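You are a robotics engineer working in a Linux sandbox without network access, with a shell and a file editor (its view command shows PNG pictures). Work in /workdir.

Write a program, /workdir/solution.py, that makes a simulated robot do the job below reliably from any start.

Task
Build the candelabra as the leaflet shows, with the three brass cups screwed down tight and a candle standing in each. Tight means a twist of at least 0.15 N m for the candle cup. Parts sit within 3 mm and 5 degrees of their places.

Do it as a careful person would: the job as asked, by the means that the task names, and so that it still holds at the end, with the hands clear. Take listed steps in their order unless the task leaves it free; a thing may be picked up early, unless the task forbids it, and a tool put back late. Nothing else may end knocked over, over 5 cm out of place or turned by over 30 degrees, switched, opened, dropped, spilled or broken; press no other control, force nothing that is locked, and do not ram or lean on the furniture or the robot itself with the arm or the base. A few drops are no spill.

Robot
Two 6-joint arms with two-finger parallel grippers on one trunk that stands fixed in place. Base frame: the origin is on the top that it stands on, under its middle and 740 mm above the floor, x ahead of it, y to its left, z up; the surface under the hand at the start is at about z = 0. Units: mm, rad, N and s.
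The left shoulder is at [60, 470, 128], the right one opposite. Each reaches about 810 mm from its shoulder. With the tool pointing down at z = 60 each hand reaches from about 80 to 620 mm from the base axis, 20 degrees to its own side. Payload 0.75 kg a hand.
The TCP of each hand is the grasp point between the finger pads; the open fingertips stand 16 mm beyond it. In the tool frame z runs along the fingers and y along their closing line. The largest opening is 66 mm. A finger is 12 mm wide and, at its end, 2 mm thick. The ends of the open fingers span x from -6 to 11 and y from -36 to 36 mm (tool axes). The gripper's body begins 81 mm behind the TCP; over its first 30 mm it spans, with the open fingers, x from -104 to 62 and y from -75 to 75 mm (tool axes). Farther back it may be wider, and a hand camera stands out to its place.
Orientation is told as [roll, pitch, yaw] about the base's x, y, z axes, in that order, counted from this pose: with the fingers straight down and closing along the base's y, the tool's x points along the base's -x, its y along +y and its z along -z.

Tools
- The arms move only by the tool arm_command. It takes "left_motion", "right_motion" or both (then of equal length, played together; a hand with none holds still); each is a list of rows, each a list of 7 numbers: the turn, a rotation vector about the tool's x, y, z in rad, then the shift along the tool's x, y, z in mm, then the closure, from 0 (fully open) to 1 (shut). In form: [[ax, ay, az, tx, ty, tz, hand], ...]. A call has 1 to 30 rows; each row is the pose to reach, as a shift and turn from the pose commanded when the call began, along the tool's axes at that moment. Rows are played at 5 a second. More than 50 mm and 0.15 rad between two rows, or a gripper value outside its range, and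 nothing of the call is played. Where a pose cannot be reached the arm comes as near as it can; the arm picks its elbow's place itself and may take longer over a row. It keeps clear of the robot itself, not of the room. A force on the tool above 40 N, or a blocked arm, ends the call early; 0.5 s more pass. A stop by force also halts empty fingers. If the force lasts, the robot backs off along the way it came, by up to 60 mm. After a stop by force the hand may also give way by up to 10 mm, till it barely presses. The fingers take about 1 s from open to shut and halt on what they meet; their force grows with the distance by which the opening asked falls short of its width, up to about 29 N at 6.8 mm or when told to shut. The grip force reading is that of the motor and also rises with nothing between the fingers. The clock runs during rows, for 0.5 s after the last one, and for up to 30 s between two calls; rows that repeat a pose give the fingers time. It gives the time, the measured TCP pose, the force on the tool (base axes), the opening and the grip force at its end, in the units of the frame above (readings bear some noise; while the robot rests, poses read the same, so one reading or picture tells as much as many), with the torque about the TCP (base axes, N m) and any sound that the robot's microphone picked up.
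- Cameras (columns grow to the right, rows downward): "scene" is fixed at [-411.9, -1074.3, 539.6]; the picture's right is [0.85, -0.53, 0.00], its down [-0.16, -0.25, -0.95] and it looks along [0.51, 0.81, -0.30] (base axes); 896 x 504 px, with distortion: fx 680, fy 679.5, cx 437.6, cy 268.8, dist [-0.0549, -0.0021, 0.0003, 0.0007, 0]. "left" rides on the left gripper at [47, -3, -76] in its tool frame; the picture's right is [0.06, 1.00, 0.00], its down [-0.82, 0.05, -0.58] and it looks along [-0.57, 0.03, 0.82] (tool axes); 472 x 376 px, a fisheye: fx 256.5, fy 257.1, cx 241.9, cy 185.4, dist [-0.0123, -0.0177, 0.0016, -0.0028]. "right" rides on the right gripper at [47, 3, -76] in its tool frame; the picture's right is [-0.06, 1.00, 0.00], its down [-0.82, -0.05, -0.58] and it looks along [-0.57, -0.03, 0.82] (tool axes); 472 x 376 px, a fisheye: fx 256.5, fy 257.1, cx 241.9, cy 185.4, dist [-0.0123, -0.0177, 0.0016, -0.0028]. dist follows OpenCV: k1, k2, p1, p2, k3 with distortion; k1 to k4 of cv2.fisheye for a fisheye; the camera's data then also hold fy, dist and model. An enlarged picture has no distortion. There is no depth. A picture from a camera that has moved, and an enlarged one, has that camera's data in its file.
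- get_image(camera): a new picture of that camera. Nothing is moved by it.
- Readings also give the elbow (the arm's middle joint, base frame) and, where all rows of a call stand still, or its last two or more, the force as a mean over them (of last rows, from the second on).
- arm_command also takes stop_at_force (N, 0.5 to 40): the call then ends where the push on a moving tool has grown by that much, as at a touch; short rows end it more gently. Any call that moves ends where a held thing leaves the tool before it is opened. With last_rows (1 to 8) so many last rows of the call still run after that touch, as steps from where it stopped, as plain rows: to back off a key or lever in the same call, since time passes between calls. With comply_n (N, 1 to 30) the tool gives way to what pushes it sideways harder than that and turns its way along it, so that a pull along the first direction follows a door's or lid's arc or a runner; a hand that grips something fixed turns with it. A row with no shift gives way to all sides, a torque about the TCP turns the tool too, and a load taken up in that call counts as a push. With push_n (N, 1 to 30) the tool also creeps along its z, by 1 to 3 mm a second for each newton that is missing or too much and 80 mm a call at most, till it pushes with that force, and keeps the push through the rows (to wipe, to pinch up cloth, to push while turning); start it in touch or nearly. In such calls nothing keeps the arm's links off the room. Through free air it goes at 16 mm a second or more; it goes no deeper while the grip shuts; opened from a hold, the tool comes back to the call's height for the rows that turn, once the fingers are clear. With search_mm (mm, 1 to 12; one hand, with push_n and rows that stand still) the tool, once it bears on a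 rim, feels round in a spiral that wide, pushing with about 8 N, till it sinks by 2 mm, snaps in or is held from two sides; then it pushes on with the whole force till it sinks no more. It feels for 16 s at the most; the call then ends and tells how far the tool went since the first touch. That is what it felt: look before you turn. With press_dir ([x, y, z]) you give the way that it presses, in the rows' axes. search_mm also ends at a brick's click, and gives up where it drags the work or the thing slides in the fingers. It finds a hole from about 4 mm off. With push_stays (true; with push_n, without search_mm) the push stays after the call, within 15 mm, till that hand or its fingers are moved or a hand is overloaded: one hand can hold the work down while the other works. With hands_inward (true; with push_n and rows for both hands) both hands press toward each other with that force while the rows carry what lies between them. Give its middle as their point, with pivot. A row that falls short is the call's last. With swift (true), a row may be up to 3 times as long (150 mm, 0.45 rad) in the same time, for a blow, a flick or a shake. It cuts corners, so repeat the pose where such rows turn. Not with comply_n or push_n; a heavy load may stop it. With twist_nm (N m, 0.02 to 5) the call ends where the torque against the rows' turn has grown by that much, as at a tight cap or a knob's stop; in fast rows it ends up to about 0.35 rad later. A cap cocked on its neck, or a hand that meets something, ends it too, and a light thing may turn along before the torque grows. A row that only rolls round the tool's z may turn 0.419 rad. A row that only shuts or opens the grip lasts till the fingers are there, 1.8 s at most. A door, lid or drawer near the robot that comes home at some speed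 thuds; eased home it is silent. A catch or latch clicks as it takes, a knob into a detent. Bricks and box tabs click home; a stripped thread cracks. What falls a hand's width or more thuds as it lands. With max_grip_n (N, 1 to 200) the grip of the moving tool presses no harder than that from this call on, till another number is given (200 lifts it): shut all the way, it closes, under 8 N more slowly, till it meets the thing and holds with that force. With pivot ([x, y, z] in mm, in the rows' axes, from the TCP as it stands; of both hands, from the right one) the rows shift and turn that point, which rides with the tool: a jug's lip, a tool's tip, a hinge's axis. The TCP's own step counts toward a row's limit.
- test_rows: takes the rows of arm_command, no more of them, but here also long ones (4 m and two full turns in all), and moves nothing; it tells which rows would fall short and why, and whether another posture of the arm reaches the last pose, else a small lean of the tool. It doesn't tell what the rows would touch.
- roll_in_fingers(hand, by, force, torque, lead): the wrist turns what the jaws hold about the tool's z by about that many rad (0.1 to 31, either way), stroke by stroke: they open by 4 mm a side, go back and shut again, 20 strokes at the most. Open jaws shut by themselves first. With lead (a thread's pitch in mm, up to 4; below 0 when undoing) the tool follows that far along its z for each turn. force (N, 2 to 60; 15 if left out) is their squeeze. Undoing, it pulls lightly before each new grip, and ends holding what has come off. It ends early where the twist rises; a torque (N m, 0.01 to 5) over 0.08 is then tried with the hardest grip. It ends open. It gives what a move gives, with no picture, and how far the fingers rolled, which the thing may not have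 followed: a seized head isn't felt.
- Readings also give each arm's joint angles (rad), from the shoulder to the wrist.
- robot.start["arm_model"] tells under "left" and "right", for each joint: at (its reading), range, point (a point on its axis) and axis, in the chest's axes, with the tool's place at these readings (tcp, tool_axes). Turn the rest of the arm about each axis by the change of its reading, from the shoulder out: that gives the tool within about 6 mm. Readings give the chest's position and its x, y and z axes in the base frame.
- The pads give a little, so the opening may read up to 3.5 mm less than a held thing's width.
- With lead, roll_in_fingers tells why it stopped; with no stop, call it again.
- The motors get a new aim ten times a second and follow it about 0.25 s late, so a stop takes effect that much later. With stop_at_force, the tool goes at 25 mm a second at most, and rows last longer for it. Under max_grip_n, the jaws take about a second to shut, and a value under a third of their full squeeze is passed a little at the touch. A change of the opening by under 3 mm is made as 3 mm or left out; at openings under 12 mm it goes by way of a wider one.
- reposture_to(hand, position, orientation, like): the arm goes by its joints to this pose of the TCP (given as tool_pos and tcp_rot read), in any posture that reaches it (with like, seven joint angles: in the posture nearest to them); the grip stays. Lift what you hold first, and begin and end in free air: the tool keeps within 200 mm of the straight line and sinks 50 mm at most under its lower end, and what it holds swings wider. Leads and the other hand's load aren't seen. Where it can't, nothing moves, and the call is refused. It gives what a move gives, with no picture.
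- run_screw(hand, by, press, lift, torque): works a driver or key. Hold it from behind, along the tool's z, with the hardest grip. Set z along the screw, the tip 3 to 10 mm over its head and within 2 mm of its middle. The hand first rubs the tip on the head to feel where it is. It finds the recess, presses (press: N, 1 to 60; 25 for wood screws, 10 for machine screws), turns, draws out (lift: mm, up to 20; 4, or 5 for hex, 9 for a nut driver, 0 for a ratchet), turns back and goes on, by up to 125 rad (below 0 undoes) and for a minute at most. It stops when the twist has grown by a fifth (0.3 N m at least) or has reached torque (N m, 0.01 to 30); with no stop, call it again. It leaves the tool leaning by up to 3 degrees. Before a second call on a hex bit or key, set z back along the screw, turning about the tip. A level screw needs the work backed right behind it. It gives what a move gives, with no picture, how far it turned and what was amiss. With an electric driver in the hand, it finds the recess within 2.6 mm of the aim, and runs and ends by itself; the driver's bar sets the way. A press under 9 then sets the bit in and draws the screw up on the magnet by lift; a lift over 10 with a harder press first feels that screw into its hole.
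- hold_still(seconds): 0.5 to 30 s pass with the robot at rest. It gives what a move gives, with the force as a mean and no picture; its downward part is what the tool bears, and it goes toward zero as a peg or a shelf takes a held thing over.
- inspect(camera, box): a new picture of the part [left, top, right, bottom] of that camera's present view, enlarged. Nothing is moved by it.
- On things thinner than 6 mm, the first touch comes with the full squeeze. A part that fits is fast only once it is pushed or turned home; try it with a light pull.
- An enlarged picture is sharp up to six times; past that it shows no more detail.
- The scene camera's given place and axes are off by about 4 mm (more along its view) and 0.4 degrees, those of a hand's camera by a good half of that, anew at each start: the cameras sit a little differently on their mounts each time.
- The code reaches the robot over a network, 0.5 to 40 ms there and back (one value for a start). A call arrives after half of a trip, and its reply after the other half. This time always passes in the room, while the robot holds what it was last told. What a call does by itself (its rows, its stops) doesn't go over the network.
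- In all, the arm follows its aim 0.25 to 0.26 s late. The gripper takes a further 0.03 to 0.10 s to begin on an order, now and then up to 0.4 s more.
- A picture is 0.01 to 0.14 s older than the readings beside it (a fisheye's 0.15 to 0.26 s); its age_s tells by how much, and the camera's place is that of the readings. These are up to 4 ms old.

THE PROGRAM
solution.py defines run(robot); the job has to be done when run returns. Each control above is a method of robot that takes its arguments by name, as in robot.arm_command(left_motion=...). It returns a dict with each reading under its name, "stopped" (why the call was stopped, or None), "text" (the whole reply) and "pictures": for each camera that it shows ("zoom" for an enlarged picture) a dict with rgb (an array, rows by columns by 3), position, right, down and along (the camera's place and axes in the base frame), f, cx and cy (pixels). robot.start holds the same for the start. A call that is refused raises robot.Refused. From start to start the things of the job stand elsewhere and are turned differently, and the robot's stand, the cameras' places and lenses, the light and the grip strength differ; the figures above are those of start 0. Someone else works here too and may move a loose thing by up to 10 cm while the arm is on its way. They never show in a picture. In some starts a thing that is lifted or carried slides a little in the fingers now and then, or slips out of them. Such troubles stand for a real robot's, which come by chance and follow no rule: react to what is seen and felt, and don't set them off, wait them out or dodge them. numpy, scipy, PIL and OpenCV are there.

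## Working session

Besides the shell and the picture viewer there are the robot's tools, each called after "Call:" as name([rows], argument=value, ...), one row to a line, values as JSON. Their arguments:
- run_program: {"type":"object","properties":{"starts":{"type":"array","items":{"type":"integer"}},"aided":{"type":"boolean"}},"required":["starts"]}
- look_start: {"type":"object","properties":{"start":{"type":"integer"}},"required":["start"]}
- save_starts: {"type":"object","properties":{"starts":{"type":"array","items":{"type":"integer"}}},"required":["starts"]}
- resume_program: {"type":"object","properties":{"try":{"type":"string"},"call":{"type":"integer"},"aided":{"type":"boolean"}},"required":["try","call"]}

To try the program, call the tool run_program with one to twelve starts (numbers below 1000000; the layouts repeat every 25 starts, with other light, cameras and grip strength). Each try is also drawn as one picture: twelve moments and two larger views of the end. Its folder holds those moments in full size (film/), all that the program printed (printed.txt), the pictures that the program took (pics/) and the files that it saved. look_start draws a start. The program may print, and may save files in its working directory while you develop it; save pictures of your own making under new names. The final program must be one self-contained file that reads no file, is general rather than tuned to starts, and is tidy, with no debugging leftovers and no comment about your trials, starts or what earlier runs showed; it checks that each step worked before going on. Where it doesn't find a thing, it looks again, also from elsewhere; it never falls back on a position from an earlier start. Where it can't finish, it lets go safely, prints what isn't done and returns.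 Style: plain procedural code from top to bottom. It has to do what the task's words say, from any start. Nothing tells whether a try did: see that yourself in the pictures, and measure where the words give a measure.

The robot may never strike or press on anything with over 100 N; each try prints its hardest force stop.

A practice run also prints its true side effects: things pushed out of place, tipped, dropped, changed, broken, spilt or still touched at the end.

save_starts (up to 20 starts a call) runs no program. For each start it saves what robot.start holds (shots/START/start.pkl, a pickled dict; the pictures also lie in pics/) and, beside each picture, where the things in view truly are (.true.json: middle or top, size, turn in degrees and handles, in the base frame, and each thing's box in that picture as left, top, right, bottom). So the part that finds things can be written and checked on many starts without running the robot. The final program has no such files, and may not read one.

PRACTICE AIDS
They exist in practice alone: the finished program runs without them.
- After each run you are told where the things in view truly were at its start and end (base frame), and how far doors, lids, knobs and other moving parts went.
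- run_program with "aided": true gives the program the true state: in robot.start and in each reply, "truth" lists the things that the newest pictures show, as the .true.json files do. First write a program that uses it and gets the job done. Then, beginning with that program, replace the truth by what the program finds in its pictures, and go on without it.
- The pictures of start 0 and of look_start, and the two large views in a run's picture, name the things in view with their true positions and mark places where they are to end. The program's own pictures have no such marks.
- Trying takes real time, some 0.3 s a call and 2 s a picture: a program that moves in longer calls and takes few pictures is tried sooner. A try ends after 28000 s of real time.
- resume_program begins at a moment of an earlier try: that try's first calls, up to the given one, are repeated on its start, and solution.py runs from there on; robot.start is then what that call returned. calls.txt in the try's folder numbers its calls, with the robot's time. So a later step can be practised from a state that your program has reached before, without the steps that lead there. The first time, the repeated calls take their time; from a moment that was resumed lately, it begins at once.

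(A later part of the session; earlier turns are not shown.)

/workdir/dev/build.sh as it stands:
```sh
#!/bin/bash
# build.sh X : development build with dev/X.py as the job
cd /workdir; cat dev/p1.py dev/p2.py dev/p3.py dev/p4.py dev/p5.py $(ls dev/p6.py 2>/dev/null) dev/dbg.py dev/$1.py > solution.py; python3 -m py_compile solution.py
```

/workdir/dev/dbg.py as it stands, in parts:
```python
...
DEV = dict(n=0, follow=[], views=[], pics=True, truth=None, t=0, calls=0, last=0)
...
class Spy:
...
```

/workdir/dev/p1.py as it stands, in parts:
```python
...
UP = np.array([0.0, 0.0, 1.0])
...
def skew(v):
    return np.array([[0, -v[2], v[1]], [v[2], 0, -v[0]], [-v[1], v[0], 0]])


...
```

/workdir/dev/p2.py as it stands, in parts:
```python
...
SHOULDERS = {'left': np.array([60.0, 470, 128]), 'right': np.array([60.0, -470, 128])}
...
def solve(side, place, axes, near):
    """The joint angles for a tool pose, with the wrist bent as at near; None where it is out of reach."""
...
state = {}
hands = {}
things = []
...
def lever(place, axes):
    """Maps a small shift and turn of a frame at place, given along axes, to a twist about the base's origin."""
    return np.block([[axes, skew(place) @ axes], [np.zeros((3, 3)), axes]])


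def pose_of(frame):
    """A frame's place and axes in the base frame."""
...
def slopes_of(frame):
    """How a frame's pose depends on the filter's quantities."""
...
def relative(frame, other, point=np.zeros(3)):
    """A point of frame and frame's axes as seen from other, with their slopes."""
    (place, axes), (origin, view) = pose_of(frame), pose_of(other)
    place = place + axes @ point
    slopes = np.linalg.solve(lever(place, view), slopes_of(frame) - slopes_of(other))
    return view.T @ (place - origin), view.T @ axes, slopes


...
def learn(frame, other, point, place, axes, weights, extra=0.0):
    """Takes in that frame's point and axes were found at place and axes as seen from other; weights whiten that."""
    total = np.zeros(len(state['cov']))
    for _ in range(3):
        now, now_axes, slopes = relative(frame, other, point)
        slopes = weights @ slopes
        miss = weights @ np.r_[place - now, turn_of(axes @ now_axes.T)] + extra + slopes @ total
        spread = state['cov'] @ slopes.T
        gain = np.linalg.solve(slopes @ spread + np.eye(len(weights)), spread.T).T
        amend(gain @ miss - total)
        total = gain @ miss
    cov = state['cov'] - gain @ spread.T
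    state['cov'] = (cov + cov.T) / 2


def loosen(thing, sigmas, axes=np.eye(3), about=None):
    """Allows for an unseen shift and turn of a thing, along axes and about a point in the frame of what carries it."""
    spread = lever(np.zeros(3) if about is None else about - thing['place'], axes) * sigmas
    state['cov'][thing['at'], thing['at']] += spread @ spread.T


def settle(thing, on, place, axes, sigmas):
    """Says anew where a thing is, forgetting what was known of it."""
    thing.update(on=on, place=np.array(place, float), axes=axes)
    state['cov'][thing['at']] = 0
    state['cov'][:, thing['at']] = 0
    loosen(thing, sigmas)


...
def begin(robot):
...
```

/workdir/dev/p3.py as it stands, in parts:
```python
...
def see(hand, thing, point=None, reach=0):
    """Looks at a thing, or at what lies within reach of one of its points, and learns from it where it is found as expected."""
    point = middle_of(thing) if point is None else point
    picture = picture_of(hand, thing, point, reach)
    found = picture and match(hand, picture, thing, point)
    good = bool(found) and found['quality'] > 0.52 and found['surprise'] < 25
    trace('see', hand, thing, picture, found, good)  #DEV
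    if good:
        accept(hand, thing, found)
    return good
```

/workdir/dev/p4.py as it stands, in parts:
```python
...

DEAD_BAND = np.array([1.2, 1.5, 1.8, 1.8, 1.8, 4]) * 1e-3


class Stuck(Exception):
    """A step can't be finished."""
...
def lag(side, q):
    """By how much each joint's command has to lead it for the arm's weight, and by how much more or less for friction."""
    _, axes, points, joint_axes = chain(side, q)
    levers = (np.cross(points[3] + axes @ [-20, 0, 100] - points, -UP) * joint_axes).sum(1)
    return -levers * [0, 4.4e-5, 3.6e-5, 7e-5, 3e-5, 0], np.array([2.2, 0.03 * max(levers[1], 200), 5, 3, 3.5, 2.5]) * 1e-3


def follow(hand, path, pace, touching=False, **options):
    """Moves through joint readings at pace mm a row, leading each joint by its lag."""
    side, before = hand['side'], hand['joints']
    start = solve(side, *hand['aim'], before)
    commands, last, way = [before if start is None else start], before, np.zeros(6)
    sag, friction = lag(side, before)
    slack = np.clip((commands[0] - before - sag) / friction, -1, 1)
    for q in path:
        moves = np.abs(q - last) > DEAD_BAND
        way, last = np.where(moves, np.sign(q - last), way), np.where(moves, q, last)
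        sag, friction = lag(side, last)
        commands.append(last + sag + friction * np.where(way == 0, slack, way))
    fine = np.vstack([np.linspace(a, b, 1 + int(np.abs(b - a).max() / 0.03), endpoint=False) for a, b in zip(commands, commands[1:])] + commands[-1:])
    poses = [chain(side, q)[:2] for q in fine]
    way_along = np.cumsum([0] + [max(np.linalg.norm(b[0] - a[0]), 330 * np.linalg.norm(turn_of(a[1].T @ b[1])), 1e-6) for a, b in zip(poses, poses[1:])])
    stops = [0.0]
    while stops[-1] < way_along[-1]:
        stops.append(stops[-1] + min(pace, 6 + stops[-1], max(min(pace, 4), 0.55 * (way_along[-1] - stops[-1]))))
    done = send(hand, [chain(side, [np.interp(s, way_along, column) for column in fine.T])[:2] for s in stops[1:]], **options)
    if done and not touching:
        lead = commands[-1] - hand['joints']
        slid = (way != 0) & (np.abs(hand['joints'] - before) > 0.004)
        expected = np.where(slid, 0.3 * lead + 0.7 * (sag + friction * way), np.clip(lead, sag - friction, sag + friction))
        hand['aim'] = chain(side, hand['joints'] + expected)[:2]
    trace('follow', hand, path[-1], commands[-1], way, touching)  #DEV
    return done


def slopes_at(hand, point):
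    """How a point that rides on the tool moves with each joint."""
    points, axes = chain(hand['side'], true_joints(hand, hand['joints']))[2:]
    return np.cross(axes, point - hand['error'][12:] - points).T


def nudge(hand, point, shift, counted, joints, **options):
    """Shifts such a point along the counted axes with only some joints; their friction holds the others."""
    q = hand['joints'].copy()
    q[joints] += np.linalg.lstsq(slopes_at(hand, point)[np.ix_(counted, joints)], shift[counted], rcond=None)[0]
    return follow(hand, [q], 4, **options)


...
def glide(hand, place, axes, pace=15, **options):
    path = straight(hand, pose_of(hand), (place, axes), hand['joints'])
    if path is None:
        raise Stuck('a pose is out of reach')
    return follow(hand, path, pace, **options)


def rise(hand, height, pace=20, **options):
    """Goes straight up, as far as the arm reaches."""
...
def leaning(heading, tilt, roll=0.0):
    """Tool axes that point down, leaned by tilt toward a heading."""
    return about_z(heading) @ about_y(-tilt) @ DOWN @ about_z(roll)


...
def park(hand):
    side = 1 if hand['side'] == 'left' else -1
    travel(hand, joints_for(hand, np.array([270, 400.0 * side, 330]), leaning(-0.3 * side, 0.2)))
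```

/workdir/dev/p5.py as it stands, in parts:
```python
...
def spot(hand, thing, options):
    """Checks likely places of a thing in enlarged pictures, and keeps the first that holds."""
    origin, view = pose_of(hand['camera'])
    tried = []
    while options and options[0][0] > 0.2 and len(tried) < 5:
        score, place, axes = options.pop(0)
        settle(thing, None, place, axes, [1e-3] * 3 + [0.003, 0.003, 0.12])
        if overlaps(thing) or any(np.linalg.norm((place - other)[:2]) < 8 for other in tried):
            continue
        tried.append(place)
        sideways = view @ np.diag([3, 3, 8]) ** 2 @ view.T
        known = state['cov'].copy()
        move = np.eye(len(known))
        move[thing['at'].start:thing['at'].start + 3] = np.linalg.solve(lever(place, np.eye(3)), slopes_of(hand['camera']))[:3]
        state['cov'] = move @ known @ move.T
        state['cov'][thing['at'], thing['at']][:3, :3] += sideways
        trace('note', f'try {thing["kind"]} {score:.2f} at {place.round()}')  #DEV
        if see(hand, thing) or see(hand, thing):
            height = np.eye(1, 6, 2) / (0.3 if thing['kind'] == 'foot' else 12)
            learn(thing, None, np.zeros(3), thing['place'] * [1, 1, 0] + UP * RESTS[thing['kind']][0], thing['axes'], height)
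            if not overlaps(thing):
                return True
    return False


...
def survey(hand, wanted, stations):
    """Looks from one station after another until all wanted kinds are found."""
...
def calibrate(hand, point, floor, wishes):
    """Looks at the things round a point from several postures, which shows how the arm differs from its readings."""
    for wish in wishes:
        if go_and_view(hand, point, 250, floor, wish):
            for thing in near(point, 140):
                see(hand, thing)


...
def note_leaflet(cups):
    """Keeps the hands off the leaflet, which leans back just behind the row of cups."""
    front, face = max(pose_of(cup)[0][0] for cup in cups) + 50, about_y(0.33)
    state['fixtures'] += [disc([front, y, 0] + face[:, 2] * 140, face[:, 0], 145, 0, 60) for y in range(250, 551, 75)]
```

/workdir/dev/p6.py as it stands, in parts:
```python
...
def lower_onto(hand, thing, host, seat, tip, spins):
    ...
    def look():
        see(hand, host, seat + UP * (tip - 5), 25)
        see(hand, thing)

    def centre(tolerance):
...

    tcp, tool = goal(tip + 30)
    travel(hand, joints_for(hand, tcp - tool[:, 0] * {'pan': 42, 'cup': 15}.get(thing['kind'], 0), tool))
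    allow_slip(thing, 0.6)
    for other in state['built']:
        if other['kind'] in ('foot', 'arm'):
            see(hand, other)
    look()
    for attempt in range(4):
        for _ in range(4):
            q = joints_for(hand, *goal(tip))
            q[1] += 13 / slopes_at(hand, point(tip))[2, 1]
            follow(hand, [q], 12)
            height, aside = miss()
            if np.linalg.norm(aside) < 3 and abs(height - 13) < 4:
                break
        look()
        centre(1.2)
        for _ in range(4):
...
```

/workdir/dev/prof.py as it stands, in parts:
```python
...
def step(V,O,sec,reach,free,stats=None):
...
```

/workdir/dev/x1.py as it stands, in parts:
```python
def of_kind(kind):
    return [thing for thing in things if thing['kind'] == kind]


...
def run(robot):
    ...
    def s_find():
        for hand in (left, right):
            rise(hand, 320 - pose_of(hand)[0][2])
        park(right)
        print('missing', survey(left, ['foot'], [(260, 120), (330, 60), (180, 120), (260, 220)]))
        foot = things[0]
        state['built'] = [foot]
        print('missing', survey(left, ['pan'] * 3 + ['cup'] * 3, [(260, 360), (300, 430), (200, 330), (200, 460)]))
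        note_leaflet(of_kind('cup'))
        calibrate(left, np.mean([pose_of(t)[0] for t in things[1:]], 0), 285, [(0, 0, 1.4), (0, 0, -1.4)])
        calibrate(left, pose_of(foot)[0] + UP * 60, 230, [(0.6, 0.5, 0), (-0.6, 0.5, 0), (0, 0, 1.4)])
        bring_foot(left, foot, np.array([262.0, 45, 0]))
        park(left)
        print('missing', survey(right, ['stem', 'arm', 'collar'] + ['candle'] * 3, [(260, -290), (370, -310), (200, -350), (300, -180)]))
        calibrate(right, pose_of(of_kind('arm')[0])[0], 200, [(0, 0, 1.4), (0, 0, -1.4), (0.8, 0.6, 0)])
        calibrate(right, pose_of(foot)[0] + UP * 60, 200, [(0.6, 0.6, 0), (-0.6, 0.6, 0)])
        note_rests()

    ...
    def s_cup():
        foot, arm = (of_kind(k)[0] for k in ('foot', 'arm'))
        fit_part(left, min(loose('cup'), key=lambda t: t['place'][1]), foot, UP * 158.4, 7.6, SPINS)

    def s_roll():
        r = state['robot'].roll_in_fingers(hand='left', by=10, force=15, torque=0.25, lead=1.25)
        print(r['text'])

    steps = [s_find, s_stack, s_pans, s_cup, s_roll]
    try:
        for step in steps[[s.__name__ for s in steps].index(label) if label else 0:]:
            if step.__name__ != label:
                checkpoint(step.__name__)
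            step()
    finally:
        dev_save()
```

```bash
cd /workdir; cat runs/015_start10/log.txt
```

```text
j4    3 r1 cmd     3 |  -2.6   0.7  -1.2   2.0   0.5  -0.5 | hold  -0.1   0.4  -0.6  -0.0   0.2   0.9
j4    3 r1 cmd     6 |  -2.8   1.5  -2.3   2.0   0.9   0.3 | hold  -0.1   0.3  -0.2   0.0  -0.1  -0.1
j4    3 r1 cmd     9 |  -2.6   1.5  -0.8   2.0  -0.8   0.5 | hold  -0.2  -0.3   1.5   0.0  -1.2  -0.2
j4    3 r1 cmd    12 |  -3.1   3.2  -2.7   2.0  12.5  -0.0 | hold   0.1   0.6  -1.7   0.0   1.0   0.1
j4    3 r1 cmd    15 |  -3.1   3.8  -4.4   2.0  13.6   0.0 | hold  -0.3   0.1   0.2  -0.0  -0.3  -0.3
j4    3 r1 cmd    18 |  -3.4   3.9  -4.2   2.0  13.3  -0.2 | hold   0.0   0.0   0.0   0.0   0.0   0.0
j4    3 r1 cmd    21 |  -3.8   3.4  -3.0   1.9  21.6  -0.6 | hold  -0.1   0.3  -1.2  -0.0   1.8  -0.1
j4    3 r1 cmd    24 |  -3.8   3.8  -4.5   1.9  23.8  -0.7 | hold  -0.1  -0.7   0.8   0.0  -2.1  -0.1
j4   -3 r1 cmd    21 |  -3.9   3.1  -4.1   1.9  22.1  -0.8 | hold  -0.2   0.7  -1.1  -0.0   0.4  -0.2
j4   -3 r1 cmd    18 |  -3.8   4.5  -5.8   1.9  14.3  -0.7 | hold   0.1  -0.4   1.3   0.0  -0.9   0.1
j4   -3 r1 cmd    15 |  -3.7   4.0  -4.1   2.0  13.0  -0.5 | hold  -0.1   0.4  -1.3  -0.0   0.9  -0.1
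j4   -3 r1 cmd    12 |  -3.9   4.8  -6.3   1.9  14.5  -0.8 | hold   0.1   0.6  -1.3   0.0   0.7   0.1
j4   -3 r1 cmd     9 |  -4.0   5.2  -7.0   2.0   5.8  -0.8 | hold  -0.1  -0.7   2.1   0.0  -1.4  -0.1
j4   -3 r1 cmd     6 |  -4.1   4.9  -5.5   2.0   4.6  -1.0 | hold   0.0   0.0   0.0   0.0   0.0   0.0
j4   -3 r1 cmd     3 |  -4.1   4.9  -5.5   2.0   4.6  -1.0 | hold   0.2   0.2  -0.4   0.0   0.1   0.2
j4   -3 r1 cmd     0 |  -4.1   5.2  -5.6   2.0  -0.6  -1.0 | hold   0.1   0.6  -0.9  -0.0   0.3   0.1
j4   -3 r1 cmd    -3 |  -4.1   5.8  -6.5   2.0  -0.2  -0.9 | hold  -0.1   1.0  -1.9   0.0   0.9  -0.1
j4   -3 r1 cmd    -6 |  -4.1   6.7  -9.7   2.0  -0.0  -1.0 | hold  -0.1   1.0  -2.3   0.0   1.3  -0.1
j4   -3 r1 cmd    -9 |  -4.0   7.5 -10.8   2.1  -6.6  -0.9 | hold   0.0  -0.0   0.4  -0.0  -0.4  -0.0
j4   -3 r1 cmd   -12 |  -3.8   7.7 -10.8   2.1  -6.8  -0.7 | hold  -0.1   1.0  -1.9   0.0   0.9  -0.1
j4    3 r1 cmd    -9 |  -4.2   7.2 -10.0   2.1 -10.2  -1.1 | hold   0.1   0.4   0.3  -0.0   0.2   0.1
j4    3 r1 cmd    -6 |  -4.1   7.5  -6.5   2.1 -11.0  -1.0 | hold   0.2  -0.8   1.9  -0.0  -1.1   0.2
j4    3 r1 cmd    -3 |  -4.2   7.9  -6.2   0.0  -9.7  -1.1 | hold   0.1  -0.4   0.9  -0.0  -0.6   0.1
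j4    3 r1 cmd     0 |  -3.9   7.2  -4.7   0.0 -10.5  -0.9 | hold   0.2  -0.5   1.5  -0.0   0.0   0.2
j4    3 r1 cmd     3 |  -3.5   8.8  -7.0   4.0   6.2  -0.2 | hold  -0.1  -0.7   0.4   0.0  -1.7  -0.1
j4    3 r1 cmd     6 |  -3.7   7.9  -6.2   4.0   4.3  -0.5 | hold   0.1  -0.4   0.9   0.0  -0.6   0.1
j4    8 r3 cmd    14 |  -4.1   7.2  -2.1   2.0   5.9  -1.0 | hold   0.1  -1.0   1.9   0.0  -0.9   0.1
j4    8 r3 cmd    22 |  -4.1   7.3  -1.5   1.9  19.2  -1.0 | hold   0.0   0.0  -0.4  -0.0   0.3  -0.0
j4   -8 r3 cmd    14 |  -4.0   7.7  -5.6   1.9  19.8  -0.9 | hold   0.0  -0.1  -0.1   0.0  -1.7   0.0
j4   -8 r3 cmd     6 |  -4.3   6.1  -3.3   2.0   6.3  -1.1 | hold  -0.1   0.4  -0.6  -0.0   0.2  -0.1
j4   -8 r3 cmd    -2 |  -4.4   7.4  -6.1   2.0   7.7  -1.3 | hold   0.1  -0.5   0.4   0.0  -2.0   0.1
j4   -8 r3 cmd   -10 |  -3.8   8.5  -8.6   2.0  -5.0  -0.7 | hold   0.1  -1.1   1.8   0.0  -2.7   0.1
j4    8 r3 cmd    -2 |  -3.2   7.8  -7.1   2.0  -8.7  -0.1 | hold  -0.1   1.1  -1.8  -0.0   2.7  -0.1
j4    8 r3 cmd     6 |  -3.9   7.9  -6.9   2.0   3.0  -0.8 | hold  -0.1  -0.6   0.9   0.0  -0.3  -0.1
j3    3 r1 cmd     3 |  -4.0   7.3  -5.9   2.0   2.7  -0.9 | hold  -0.2  -0.2   0.4   0.0  -0.1  -0.2
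j3    3 r1 cmd     6 |  -4.4   6.8  -5.2   4.0   2.4  -1.2 | hold   0.0   0.0   0.0   0.0   0.0   0.0
j3    3 r1 cmd     9 |  -4.4   8.5  -7.9   4.0   5.4  -1.2 | hold   0.3  -0.1  -0.2   0.0   0.3   0.3
j3    3 r1 cmd    12 |  -3.3   7.8  -6.7  12.0   5.0   0.5 | hold   0.0   0.0   0.0   0.0   0.0   0.0
j3    3 r1 cmd    15 |  -3.3   7.8  -6.7  12.0   5.0   0.5 | hold   0.0  -0.0   0.4  -0.0  -0.4  -0.0
j3    3 r1 cmd    18 |  -3.3   7.8  -6.4  12.0   4.6   0.5 | hold   0.1  -0.4   0.6   0.0  -0.2   0.1
j3    3 r1 cmd    21 |  -4.7   8.6  -7.5  23.0   5.0  -0.1 | hold   0.2   0.2   0.0   0.0  -0.2   0.2
j3    3 r1 cmd    24 |  -4.5   8.8  -7.4  23.0   4.8   0.1 | hold   0.0   0.0   0.0   0.0   0.0   0.0
j3   -3 r1 cmd    21 |  -4.5   8.8  -7.4  23.0   4.8   0.1 | hold  -0.2  -0.2   0.4  -0.0  -0.1  -0.2
j3   -3 r1 cmd    18 |  -4.7   8.5  -7.1  23.0   4.7  -0.1 | hold   0.0  -0.0   0.4  -0.0  -0.4  -0.0
j3   -3 r1 cmd    15 |  -4.5   8.3  -6.4  18.0   2.2  -0.4 | hold  -0.2  -0.3   1.1  -0.0  -0.8  -0.2
j3   -3 r1 cmd    12 |  -4.9   7.7  -4.9  18.0   1.2  -0.7 | hold   0.0   0.0   0.0   0.0   0.0   0.0
j3   -3 r1 cmd     9 |  -4.6   7.4  -6.8  14.0  10.4  -0.6 | hold  -0.1   1.0  -2.3   0.0   1.3  -0.0
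j3   -3 r1 cmd     6 |  -5.0   8.8  -9.3   9.0  11.6  -1.3 | hold   0.2   0.2  -0.4   0.0   0.1   0.2
j3   -3 r1 cmd     3 |  -5.3   7.7  -7.6  10.0   8.9  -1.6 | hold   0.0   0.0  -0.4   0.0   0.4   0.0
j3   -3 r1 cmd     0 |  -4.7   8.3  -9.1   4.0   9.9   0.5 | hold   0.2   0.2  -0.4   0.0   0.1   0.2
j3   -3 r1 cmd    -3 |  -4.7   8.8 -10.1   4.0  10.2   0.6 | hold  -0.1   0.4  -0.9  -0.0   0.6  -0.1
j3   -3 r1 cmd    -6 |  -5.3   9.5 -12.1  -1.0  11.6  -0.4 | hold  -0.1  -0.5   0.8   0.0  -1.3  -0.1
j3   -3 r1 cmd    -9 |  -5.5   9.3 -11.9  -1.0  10.5  -0.6 | hold   0.0   0.0  -0.4  -0.0   0.4  -0.0
j3   -3 r1 cmd   -12 |  -4.8   8.9 -11.2  -7.0  10.2  -0.4 | hold  -0.1   0.4  -0.6  -0.0   0.2  -0.1
j3    3 r1 cmd    -9 |  -5.0   9.3 -11.7  -7.0  10.4  -0.5 | hold   0.0  -0.0   0.4   0.0  -0.4   0.0
j3    3 r1 cmd    -6 |  -4.2   9.2 -11.3  -7.0  10.1   0.3 | hold  -0.8   0.0  -0.0   2.0   0.0  -0.7
j3    3 r1 cmd    -3 |  -4.9   8.9 -10.8  -5.0   9.9  -0.3 | hold   0.2   0.3  -0.7   0.0   0.5   0.2
j3    3 r1 cmd    -0 |  -4.6   8.8 -10.9  -5.0  10.2  -0.0 | hold   0.2   0.3  -0.7   0.0   0.5   0.2
j3    3 r1 cmd     3 |  -4.4   8.6  -9.6   4.0   8.1   0.9 | hold   0.0  -0.1   0.8  -0.0  -0.7  -0.0
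j3    3 r1 cmd     6 |  -4.4   8.5  -8.9   4.0   7.4   0.9 | hold   0.1   0.6  -1.3   0.0   0.7   0.1
j3    8 r3 cmd    14 |  -3.8   9.5 -11.1  12.0   9.6   2.1 | hold  -0.8   0.0   0.0   2.0   0.0  -0.7
j3    8 r3 cmd    22 |  -4.5   9.1 -10.4  23.0   9.3   0.1 | hold   0.0   0.0   0.0   0.0   0.0   0.0
j3   -8 r3 cmd    14 |  -4.6  10.7 -12.9  18.0  10.3   1.6 | hold  -0.2  -0.3   0.7  -0.0  -0.5  -0.2
j3   -8 r3 cmd     6 |  -5.0   9.2  -9.6  12.0   6.5   0.8 | hold   0.4  -0.6   1.7  -1.0  -1.1   0.3
j3   -8 r3 cmd    -2 |  -4.9   9.9  -9.4   4.0   5.5   0.4 | hold  -0.2  -0.2   0.4  -0.0  -0.1  -0.2
j3   -8 r3 cmd   -10 |  -4.1   7.7  -4.2  -7.0   2.5   0.4 | hold  -0.1  -0.6   1.7   0.0  -1.0  -0.1
j3    8 r3 cmd    -2 |  -4.9   7.8  -4.7  -5.0   5.9  -0.3 | hold   0.2   0.3  -1.1   0.0   0.8   0.2
j3    8 r3 cmd     6 |  -5.3   7.9  -5.5   6.0   6.7   0.1 | hold  -0.1   0.4  -0.9  -0.0   0.6  -0.1
j2    4 r1 cmd     4 |  -5.3   8.9  -7.4   6.0   7.6   0.1 | hold   0.0  -0.1   0.8  -0.0  -0.7  -0.0
j2    4 r1 cmd     8 |  -4.2   8.2   4.3   5.0  -1.5   1.1 | hold   0.3  -1.1   2.1   0.0  -1.0   0.3
j2    4 r1 cmd    12 |  -4.6   6.9   8.0   7.0  -2.9   0.8 | hold  -0.8  -0.5   0.5  -0.0   0.0  -0.8
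j2    4 r1 cmd    16 |  -5.0   7.6   6.6   7.0  -0.2   0.4 | hold   0.1  -1.0   3.0  -0.0  -1.9   0.0
j2    4 r1 cmd    20 |  -5.1   7.5  10.2   6.9   7.3   0.4 | hold   0.1  -0.4   0.9   0.0  -0.6   0.1
j2    4 r1 cmd    24 |  -5.0   7.2  11.1   6.9   6.7  -1.5 | hold  -0.1   1.0  -0.6  -0.0   1.6  -0.1
j2   -4 r1 cmd    20 |  -5.4   7.2  12.4   7.9   7.4   0.1 | hold   0.0   0.0  -0.4   0.0   0.3   0.0
j2   -4 r1 cmd    16 |  -5.2   7.5  11.7   7.9   7.9   0.3 | hold   0.0   0.0   0.0   0.0   0.0   0.0
j2   -4 r1 cmd    12 |  -5.2   8.1  10.4   7.9   8.6   0.4 | hold   0.5  -1.0   0.6  -1.0  -1.6   0.4
j2   -4 r1 cmd     8 |  -4.5   6.5   7.1   7.0   5.4   0.9 | hold  -0.1   1.0  -1.9  -0.0   0.9  -0.0
j2   -4 r1 cmd     4 |  -4.5   8.0   1.4   7.0   8.7   1.0 | hold   0.1   0.6  -1.7   0.0   1.0   0.1
j2   -4 r1 cmd     0 |  -4.6   7.4  -2.1   7.0   4.7   0.8 | hold  -0.1   0.4  -0.9  -0.0   0.6  -0.1
j2   -4 r1 cmd    -4 |  -4.6   7.6  -4.4   7.0   6.8   0.9 | hold   0.1   1.4  -4.5   0.0   3.1   0.1
j2   -4 r1 cmd    -8 |  -4.6   9.3 -11.5   7.0  10.2   0.9 | hold  -0.3  -1.8   0.6   1.0  -0.8  -0.2
j2   -4 r1 cmd   -12 |  -4.4   8.6 -15.9   7.0   6.4   1.1 | hold   0.1  -1.0   1.0   0.0  -2.0   0.1
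j2   -4 r1 cmd   -16 |  -4.4   7.9 -15.9   7.0   5.0   1.0 | hold  -0.5   0.9  -2.5   0.0   1.6  -0.5
j2    4 r1 cmd   -12 |  -5.1   9.2 -19.0   7.0   6.8   0.4 | hold   0.0   0.0   0.0   0.0   0.0   0.0
j2    4 r1 cmd    -8 |  -4.8   8.9 -18.5   7.0   4.6   0.7 | hold   0.1  -0.4   1.3  -0.0  -0.9   0.1
j2    4 r1 cmd    -4 |  -4.6   8.1 -12.5   7.0   3.5   0.9 | hold  -0.2  -0.0   0.7  -0.0   0.3  -0.2
j2    4 r1 cmd     0 |  -4.4   8.5 -12.2   5.0   3.7   1.0 | hold  -0.1  -0.6   1.7   0.0  -1.1  -0.1
j2    4 r1 cmd     4 |  -4.9   8.0 -10.1   9.0   4.1   0.7 | hold   0.1   0.7  -0.1  -0.0   1.4   0.1
j2    4 r1 cmd     8 |  -5.2   8.9  -6.1   9.0   4.3   0.4 | hold  -0.1  -0.7   2.1  -0.0  -1.4  -0.1
j2    4 r1 cmd    12 |  -4.9   7.5  -0.9   9.0   6.4   0.7 | hold   0.0   1.7  -2.3  -0.0   2.6   0.0
j2    4 r1 cmd    16 |  -4.7   7.5   3.9   9.0   4.7   0.9 | hold  -0.1   1.0  -0.6  -0.0   1.6  -0.0
j1    6 r1 cmd     6 |  -4.1   8.2   6.3   7.0   5.4   1.3 | hold   0.1  -0.4   1.7   0.0  -1.2   0.1
j1    6 r1 cmd    12 |  -3.7   7.3  13.5   7.0   0.2   1.8 | hold  -0.2   1.4  -0.8  -0.0   1.4  -0.2
j1    6 r1 cmd    18 |  -4.0  13.0  10.8   6.9   3.2  -0.5 | hold   0.1   0.5   1.6   0.0  -2.1   0.1
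j1    6 r1 cmd    24 |  -4.1  24.2  11.6   6.8   5.3  -0.6 | hold   0.0  -0.0   0.4  -0.0  -0.3  -0.0
j1    6 r1 cmd    30 |  -3.7  26.0  12.0   6.8   3.1  -0.3 | hold   0.2   1.0  -1.0   0.0   0.9   0.2
j1    6 r1 cmd    36 |  -4.0  32.9  10.9   6.8   2.2  -0.5 | hold   0.0  -0.0   1.4  -0.0  -1.4  -0.0
j1   -6 r1 cmd    30 |  -3.9  33.0  12.3   6.8   3.8  -0.5 | hold  -0.1   0.3  -0.6  -0.0   0.2  -0.1
j1   -6 r1 cmd    24 |  -4.1  34.3  10.0   6.8   3.7  -0.7 | hold   0.1  -0.4   0.9   0.0  -0.6   0.1
j1   -6 r1 cmd    18 |  -3.9  33.3  11.5   6.8   8.2  -0.5 | hold   0.1  -1.1   0.6   0.0  -1.6   0.1
j1   -6 r1 cmd    12 |  -4.1  33.7   9.2   6.8  10.1  -0.6 | hold   0.3  -1.8   2.1   0.0  -2.4   0.3
j1   -6 r1 cmd     6 |  -3.5  31.8  11.2   6.8   5.1  -0.1 | hold   0.0   0.0  -1.4   0.0   1.4   0.0
j1   -6 r1 cmd     0 |  -4.4  32.1   6.6   6.9  10.3   1.1 | hold   0.5  -2.4   1.8   0.0  -1.4   0.5
j1   -6 r1 cmd    -6 |  -4.3  22.4   7.7   6.9   7.0   1.2 | hold  -0.0  -1.6   0.8   0.0  -1.3  -0.0
j1   -6 r1 cmd   -12 |  -4.3  20.3   8.4   6.9   6.4   1.1 | hold   0.2  -0.5  -2.5   0.0   3.0   0.2
j1   -6 r1 cmd   -18 |  -4.0   9.5   5.4   7.0   7.2   1.5 | hold   0.0   0.1  -1.1   0.0   1.0   0.0
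j1   -6 r1 cmd   -24 |  -4.5   7.4   6.4   6.9   9.2   1.0 | hold   0.7  -0.6  -1.0   0.0  -0.3   0.7
j1    6 r1 cmd   -18 |  -4.1   6.8   4.9   7.0   6.3   1.3 | hold   0.1  -0.3  -0.2   0.0   0.5   0.1
j1    6 r1 cmd   -12 |  -4.0   5.6   5.8   7.0   6.6   1.5 | hold   0.0   0.0  -0.7   0.0   0.7   0.0
j1    6 r1 cmd    -6 |  -3.8   4.2   6.4   7.0   2.5   1.6 | hold  -0.1   0.9  -0.7  -0.0  -0.1  -0.1
j1    6 r1 cmd     0 |  -3.8   5.3   5.3   5.0   4.4   1.5 | hold  -0.6  -0.1   1.3   4.0   1.9  -0.3
j1    6 r1 cmd     6 |  -4.5  10.9   6.5   8.9   9.6   1.1 | hold   0.1   0.6  -1.3   0.0   0.7   0.1
j1    6 r1 cmd    12 |  -4.4  12.6   4.4   8.9   6.0   1.2 | hold   0.1   0.5   0.2   0.0  -0.7   0.1
j1    6 r1 cmd    18 |  -4.9  14.2   6.1   7.9   2.6   0.7 | hold   0.0   1.6  -0.8  -0.0   1.2   0.0
j1    6 r1 cmd    24 |  -4.0  23.6   7.3   6.9   3.1   1.4 | hold   0.0   0.8  -0.6  -0.0   0.8   0.0
```

```bash
cd /workdir; python3 - <<'E'
def sub(path, old, new):
    s=open(path).read(); assert s.count(old)==1,(path,old[:60],s.count(old)); open(path,'w').write(s.replace(old,new))
sub('dev/p4.py','''    sag, friction = lag(side, before)
    slack = np.clip((commands[0] - before - sag) / friction, -1, 1)
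''','')
sub('dev/p4.py',"commands.append(last + sag + friction * np.where(way == 0, slack, way))","commands.append(last + sag + friction * way)")
sub('dev/p4.py',"np.array([2.2, 0.03 * max(levers[1], 200), 5, 3, 3.5, 2.5]) * 1e-3","np.array([2.2, 0.03 * max(levers[1], 200), 5, 2.5, 2.5, 2.5]) * 1e-3")
sub('dev/p4.py','''        slid = (way != 0) & (np.abs(hand['joints'] - before) > 0.004)
        expected = np.where(slid, 0.3 * lead + 0.7 * (sag + friction * way), np.clip(lead, sag - friction, sag + friction))
''','''        slid = (np.abs(hand['joints'] - before) > 0.004) | (np.abs(np.array(path) - before).max(0) > 0.01)
        stuck = friction + STICKING
        expected = np.where(slid & (way != 0), 0.4 * lead + 0.6 * (sag + friction * way), np.clip(lead, sag - stuck, sag + stuck))
''')
sub('dev/p4.py','''DEAD_BAND = np.array([1.2, 1.5, 1.8, 1.8, 1.8, 4]) * 1e-3
''','''DEAD_BAND = np.array([1.2, 1.5, 2, 1.5, 1.5, 4]) * 1e-3
STICKING = np.array([0, 0, 2, 6, 6, 6]) * 1e-3
''')
sub('dev/p4.py','''    q = hand['joints'].copy()
    q[joints] += np.linalg.lstsq(slopes_at(hand, point)[np.ix_(counted, joints)], shift[counted], rcond=None)[0]
    return follow(hand, [q], 4, **options)
''','''    step = np.zeros(6)
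    step[joints] = np.linalg.lstsq(slopes_at(hand, point)[np.ix_(counted, joints)], shift[counted], rcond=None)[0]
    run_up = np.sign(step) * RUN_UP * (np.abs(step) > DEAD_BAND) * (np.abs(step) < 0.012) * (np.arange(6) > 2)
    return follow(hand, [hand['joints'] - run_up, hand['joints'] + step], PACE, **options)
''')
E
cat > dev/x3.py <<'E'


def run(robot):
    global RUN_UP, PACE
    begin(Spy(robot))
    hand = hands['right']
    rise(hand, 110)
    park(hand)
    base = SHOULDERS['right'] * [1, 1, 0]
    rng = np.random.default_rng(0)
    for r, tilt in ((475, 0), (570, 0.5)):
        for RUN_UP, PACE in ((0, 4), (0.008, 4), (0.014, 4), (0.014, 1.5)):
            E, S = [], []
            for k in range(7):
                az = -1 + rng.normal() * 0.03
                goal = base + [r * np.cos(az), r * np.sin(az), 200 + rng.normal() * 5]
                axes = leaning(-1.0 + rng.normal() * 0.2, tilt, 0)
                glide(hand, goal + UP * 20 + rng.normal(size=3) * 10, axes)
                glide(hand, goal, axes)
                e = [np.linalg.norm((goal - pose_of(hand)[0])[:2])]
                for i in range(4):
                    if e[-1] > 0.45:
                        nudge(hand, pose_of(hand)[0], goal - pose_of(hand)[0], [0, 1], [3, 4])
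                    e.append(np.linalg.norm((goal - pose_of(hand)[0])[:2]))
                p = pose_of(hand)[0]
                w = slopes_at(hand, p)[:, 1]
                nudge(hand, p, -UP * 8, [2], [1], touching=True)
                d = pose_of(hand)[0] - p
                E.append(e); S.append([np.linalg.norm((d - w * d[2] / w[2])[:2]), d[2]])
            E, S = np.array(E), np.array(S)
            print(r, RUN_UP, PACE, 'rms', np.sqrt((E ** 2).mean(0)).round(2).tolist(), 'ok', (E < 0.45).sum(0), 'drift', S[:, 0], 'dz', S[:, 1])
E
bash dev/build.sh x3
```

```text
(no output)
```

Call:
run_program(starts=[10], aided=true)

```text
start 10: the program ran to its end; ended at 588 s after 319 calls; force stops 0; side effects: none; picture: runs/016_start10/film.png
truly, at the start (base frame, mm): candelabra foot middle [300.0, 95.0, 83.0], turned -95.0 degrees; china stem middle [245.0, -250.0, 50.0], turned 180.0 degrees; brass collar middle [252.0, -307.0, 19.0], turned 171.0 degrees; brass arm middle [320.0, -310.0, 42.0], turned -90.0 degrees; drip pan middle [248.0, 435.0, 19.0], turned 180.0 degrees; dinner candle middle [415.0, -285.0, 78.0], turned 180.0 degrees; drip pan middle [275.0, 343.0, 19.0], turned -178.0 degrees; dinner candle middle [415.0, -345.0, 78.0], turned 180.0 degrees; drip pan middle [248.0, 265.0, 19.0], turned 180.0 degrees; dinner candle middle [415.0, -405.0, 78.0], turned 180.0 degrees; candle cup middle [332.0, 435.0, 30.0], turned 180.0 degrees; candle cup middle [332.0, 350.0, 30.0], turned 180.0 degrees; candle cup middle [332.0, 265.0, 30.0], turned 180.0 degrees; leaflet middle [647.0, 382.0, 133.0], turned -90.0 degrees
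truly, at the end (base frame, mm): candelabra foot middle [300.0, 95.0, 83.0], turned -95.0 degrees; china stem middle [245.0, -250.0, 50.0], turned 180.0 degrees; brass arm middle [320.0, -310.0, 42.0], turned -90.0 degrees; drip pan middle [248.0, 435.0, 19.0], turned 180.0 degrees; dinner candle middle [415.0, -285.0, 78.0], turned 180.0 degrees; drip pan middle [275.0, 343.0, 19.0], turned -178.0 degrees; dinner candle middle [415.0, -345.0, 78.0], turned 180.0 degrees; drip pan middle [248.0, 265.0, 19.0], turned 180.0 degrees; dinner candle middle [415.0, -405.0, 78.0], turned 180.0 degrees; candle cup middle [332.0, 435.0, 30.0], turned 180.0 degrees; candle cup middle [332.0, 350.0, 30.0], turned 180.0 degrees; candle cup middle [332.0, 265.0, 30.0], turned 180.0 degrees; leaflet middle [647.0, 382.0, 133.0], turned -90.0 degrees
475 0 4 rms [0.87, 0.6, 0.58, 0.48, 0.42] ok [0 2 4 4 6] drift [1.1 1.1 0.8 1.4 1.1 1.2 0.7] dz [ -8.5  -8.   -7.2  -6.  -10.5  -9.   -8.8]
475 0.008 4 rms [1.07, 0.91, 0.88, 0.52, 0.72] ok [0 1 2 2 3] drift [1.1 0.5 0.8 1.1 0.9 0.9 0.4] dz [ -7.   -8.8  -7.4  -6.7  -6.2 -11.2  -9.4]
475 0.014 4 rms [1.07, 0.8, 0.72, 0.65, 0.58] ok [2 3 4 4 4] drift [0.2 1.3 0.3 0.9 0.2 2.1 0.7] dz [-9.3 -9.  -4.8 -8.5 -7.3 -9.9 -8.3]
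475 0.014 1.5 rms [0.99, 1.11, 0.83, 0.75, 0.94] ok [0 2 3 3 4] drift [0.2 1.5 1.7 0.6 0.3 0.3 0.4] dz [ -6.5 -10.2  -8.2  -9.7  -9.6  -6.5  -6.8]
570 0 4 rms [1.41, 0.58, 0.74, 0.45, 0.29] ok [0 3 4 6 7] drift [1.  0.1 1.5 0.3 0.2 0.6 0.3] dz [ -8.2  -7.5 -11.   -7.5  -9.8  -8.1  -7.5]
570 0.008 4 rms [1.85, 0.83, 0.81, 0.76, 0.79] ok [0 2 3 3 3] drift [1.6 1.9 0.6 0.5 0.6 1.  0.2] dz [ -8.6 -11.3  -8.   -7.4  -7.7  -7.1 -11.9]
570 0.014 4 rms [1.24, 0.68, 0.73, 0.56, 0.76] ok [1 2 3 4 5] drift [0.6 0.5 0.5 0.4 1.  0.4 0.4] dz [-10.4  -8.4  -7.1  -9.3  -7.3  -9.4  -7.9]
570 0.014 1.5 rms [1.24, 1.04, 0.84, 0.73, 0.41] ok [0 1 3 5 6] drift [1.3 0.8 1.9 0.6 1.1 0.9 0.5] dz [-11.4  -8.8 -10.1  -6.8  -7.2  -7.9  -8.8]
```

```bash
cd /workdir; python3 - <<'E'
def sub(path, old, new):
    s=open(path).read(); assert s.count(old)==1,(path,old[:60],s.count(old)); open(path,'w').write(s.replace(old,new))
sub('dev/p4.py','''    step = np.zeros(6)
    step[joints] = np.linalg.lstsq(slopes_at(hand, point)[np.ix_(counted, joints)], shift[counted], rcond=None)[0]
    run_up = np.sign(step) * RUN_UP * (np.abs(step) > DEAD_BAND) * (np.abs(step) < 0.012) * (np.arange(6) > 2)
    return follow(hand, [hand['joints'] - run_up, hand['joints'] + step], PACE, **options)
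''','''    q = hand['joints'].copy()
    q[joints] += np.linalg.lstsq(slopes_at(hand, point)[np.ix_(counted, joints)], shift[counted], rcond=None)[0]
    return follow(hand, [q], 4, **options)
''')
sub('dev/p4.py',"        slid = (np.abs(hand['joints'] - before) > 0.004) | (np.abs(np.array(path) - before).max(0) > 0.01)\n","        slid = np.abs(hand['joints'] - before) > 0.004\n")
sub('dev/p2.py','''    total = np.zeros(len(state['cov']))
    for _ in range(3):
        now, now_axes, slopes = relative(frame, other, point)
        slopes = weights @ slopes
''','''    total, carry = np.zeros(len(state['cov'])), np.eye(len(state['cov']))
    for _ in range(3):
        now, now_axes, slopes = relative(frame, other, point)
        slopes = weights @ slopes @ carry
''')
sub('dev/p2.py','''        total = gain @ miss
    cov = state['cov'] - gain @ spread.T
''','''        total = gain @ miss
        for at in (entry['at'].start for entry in state['entries'] if entry.get('on', entry) is None):
            carry[at:at + 3, at + 3:at + 6] = -skew(total[at:at + 3])
    cov = carry @ (state['cov'] - gain @ spread.T) @ carry.T
''')
sub('dev/p5.py',"settle(thing, None, place, axes, [1e-3] * 3 + [0.003, 0.003, 0.12])","settle(thing, None, place, axes, [1e-3] * 3 + [0.003, 0.003, 1e-3])")
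sub('dev/p5.py','''        sideways = view @ np.diag([3, 3, 8]) ** 2 @ view.T
        known = state['cov'].copy()
        move = np.eye(len(known))
        move[thing['at'].start:thing['at'].start + 3] = np.linalg.solve(lever(place, np.eye(3)), slopes_of(hand['camera']))[:3]
        state['cov'] = move @ known @ move.T
        state['cov'][thing['at'], thing['at']][:3, :3] += sideways
''','''        tied = np.eye(len(state['cov']))
        tied[thing['at'].start + np.array([0, 1, 2, 5])] = np.linalg.solve(lever(place, np.eye(3)), slopes_of(hand['camera']))[[0, 1, 2, 5]]
        state['cov'] = tied @ state['cov'] @ tied.T
        loosen(thing, [3, 3, 8, 0, 0, 0], view)
        loosen(thing, [0, 0, 0, 0, 0, 0.12 * (thing['kind'] == 'arm')])
''')
sub('dev/x1.py','''        print('missing', survey(left, ['pan'] * 3 + ['cup'] * 3, [(260, 360), (300, 430), (200, 330), (200, 460)]))
        note_leaflet(of_kind('cup'))
        calibrate(left, np.mean([pose_of(t)[0] for t in things[1:]], 0), 285, [(0, 0, 1.4), (0, 0, -1.4)])
        calibrate(left, pose_of(foot)[0] + UP * 60, 230, [(0.6, 0.5, 0), (-0.6, 0.5, 0), (0, 0, 1.4)])
''','''        calibrate(left, pose_of(foot)[0] + UP * 60, 260, [(0, 0, 1.4), (0.6, 0.5, 0), (-0.6, 0.5, 0)])
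        print('missing', survey(left, ['pan'] * 3 + ['cup'] * 3, [(260, 360), (300, 430), (200, 330), (200, 460)]))
        note_leaflet(of_kind('cup'))
        calibrate(left, np.mean([pose_of(t)[0] for t in things[1:]], 0), 200, [(0, 0, 1.4), (0, 0, -1.4)])
''')
sub('dev/x1.py','''        print('missing', survey(right,''','''        calibrate(right, pose_of(foot)[0] + UP * 60, 200, [(0, 0.3, 0), (0.6, 0.6, 0.7), (-0.6, 0.6, -0.7)])
        state['cov'] *= 4
        print('missing', survey(right,''')
sub('dev/x1.py','''[(0, 0, 1.4), (0, 0, -1.4), (0.8, 0.6, 0)])
        calibrate(right, pose_of(foot)[0] + UP * 60, 200, [(0.6, 0.6, 0), (-0.6, 0.6, 0)])
''','''[(0, 0, 1.4), (0, 0, -1.4)])
''')
sub('dev/x1.py',"steps = [s_find, s_stack, s_pans, s_cup, s_roll]","steps = [s_find, s_stack, s_pans, s_cup, s_roll]")
sub('dev/x1.py','''        r = state['robot'].roll_in_fingers(hand='left', by=10, force=15, torque=0.25, lead=1.25)
        print(r['text'])
''','''        print(left['joints'], [t for t in DEV['truth'] if t['name'] == 'candle cup'])
''')
sub('dev/p6.py','''    look()
    for attempt in range(4):
''','''    if not look():
        raise Stuck('not seen')
    for attempt in range(4):
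''')
sub('dev/p6.py','''        see(hand, host, seat + UP * (tip - 5), 25)
        see(hand, thing)
''','''        return all([see(hand, host, seat + UP * (tip - 5), 25), see(hand, thing)])
''')
sub('dev/p3.py',"found['quality'] > 0.52","found['quality'] > 0.47")
E
bash dev/build.sh x1
```

```text
(no output)
```

Call:
run_program(starts=[10], aided=true)

```text
start 10: the program crashed; ended at 224 s after 180 calls; force stops 0; side effects: cand arm is still touched; picture: runs/017_start10/film.png
truly, at the start (base frame, mm): candelabra foot middle [300.0, 95.0, 83.0], turned -95.0 degrees; china stem middle [245.0, -250.0, 50.0], turned 180.0 degrees; brass collar middle [252.0, -307.0, 19.0], turned 171.0 degrees; brass arm middle [320.0, -310.0, 42.0], turned -90.0 degrees; drip pan middle [248.0, 435.0, 19.0], turned 180.0 degrees; dinner candle middle [415.0, -285.0, 78.0], turned 180.0 degrees; drip pan middle [275.0, 343.0, 19.0], turned -178.0 degrees; dinner candle middle [415.0, -345.0, 78.0], turned 180.0 degrees; drip pan middle [248.0, 265.0, 19.0], turned 180.0 degrees; dinner candle middle [415.0, -405.0, 78.0], turned 180.0 degrees; candle cup middle [332.0, 435.0, 30.0], turned 180.0 degrees; candle cup middle [332.0, 350.0, 30.0], turned 180.0 degrees; candle cup middle [332.0, 265.0, 30.0], turned 180.0 degrees; leaflet middle [647.0, 382.0, 133.0], turned -90.0 degrees
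truly, at the end (base frame, mm): candelabra foot middle [254.0, 36.0, 83.0], turned -97.0 degrees; china stem middle [254.0, 35.0, 72.0], turned -124.0 degrees; brass collar middle [254.0, 35.0, 116.0], turned -88.0 degrees; brass arm middle [252.0, 35.0, 196.0], turned 32.0 degrees; drip pan middle [248.0, 435.0, 19.0], turned 180.0 degrees; dinner candle middle [415.0, -285.0, 78.0], turned 180.0 degrees; drip pan middle [275.0, 343.0, 19.0], turned -178.0 degrees; dinner candle middle [415.0, -345.0, 78.0], turned 180.0 degrees; drip pan middle [248.0, 265.0, 19.0], turned 180.0 degrees; dinner candle middle [415.0, -405.0, 78.0], turned 180.0 degrees; candle cup middle [332.0, 435.0, 30.0], turned 180.0 degrees; candle cup middle [332.0, 350.0, 30.0], turned 180.0 degrees; candle cup middle [332.0, 265.0, 30.0], turned 180.0 degrees; jar medallion middle [210.0, 650.0, 16.0], turned -90.0 degrees; brass bridge middle [120.0, 650.0, 24.0], turned -90.0 degrees
missing []
missing []
missing []
Traceback (most recent call last):
  File "solution.py", line 1417, in run
    step()
    ~~~~^^
  File "solution.py", line 1397, in s_stack
    fit_part(right, arm, foot, UP * 123, 43, [about_z(0.44), about_z(0.44 + np.pi)])
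    ~~~~~~~~^^^^^^^^^^^^^^^^^^^^^^^^^^^^^^^^^^^^^^^^^^^^^^^^^^^^^^^^^^^^^^^^^^^^^^^^
  File "solution.py", line 1247, in fit_part
    axes = lower_onto(hand, thing, host, seat, tip, spins)
  File "solution.py", line 1209, in lower_onto
    raise Stuck('not seen')
<run_path>.Stuck: not seen
```

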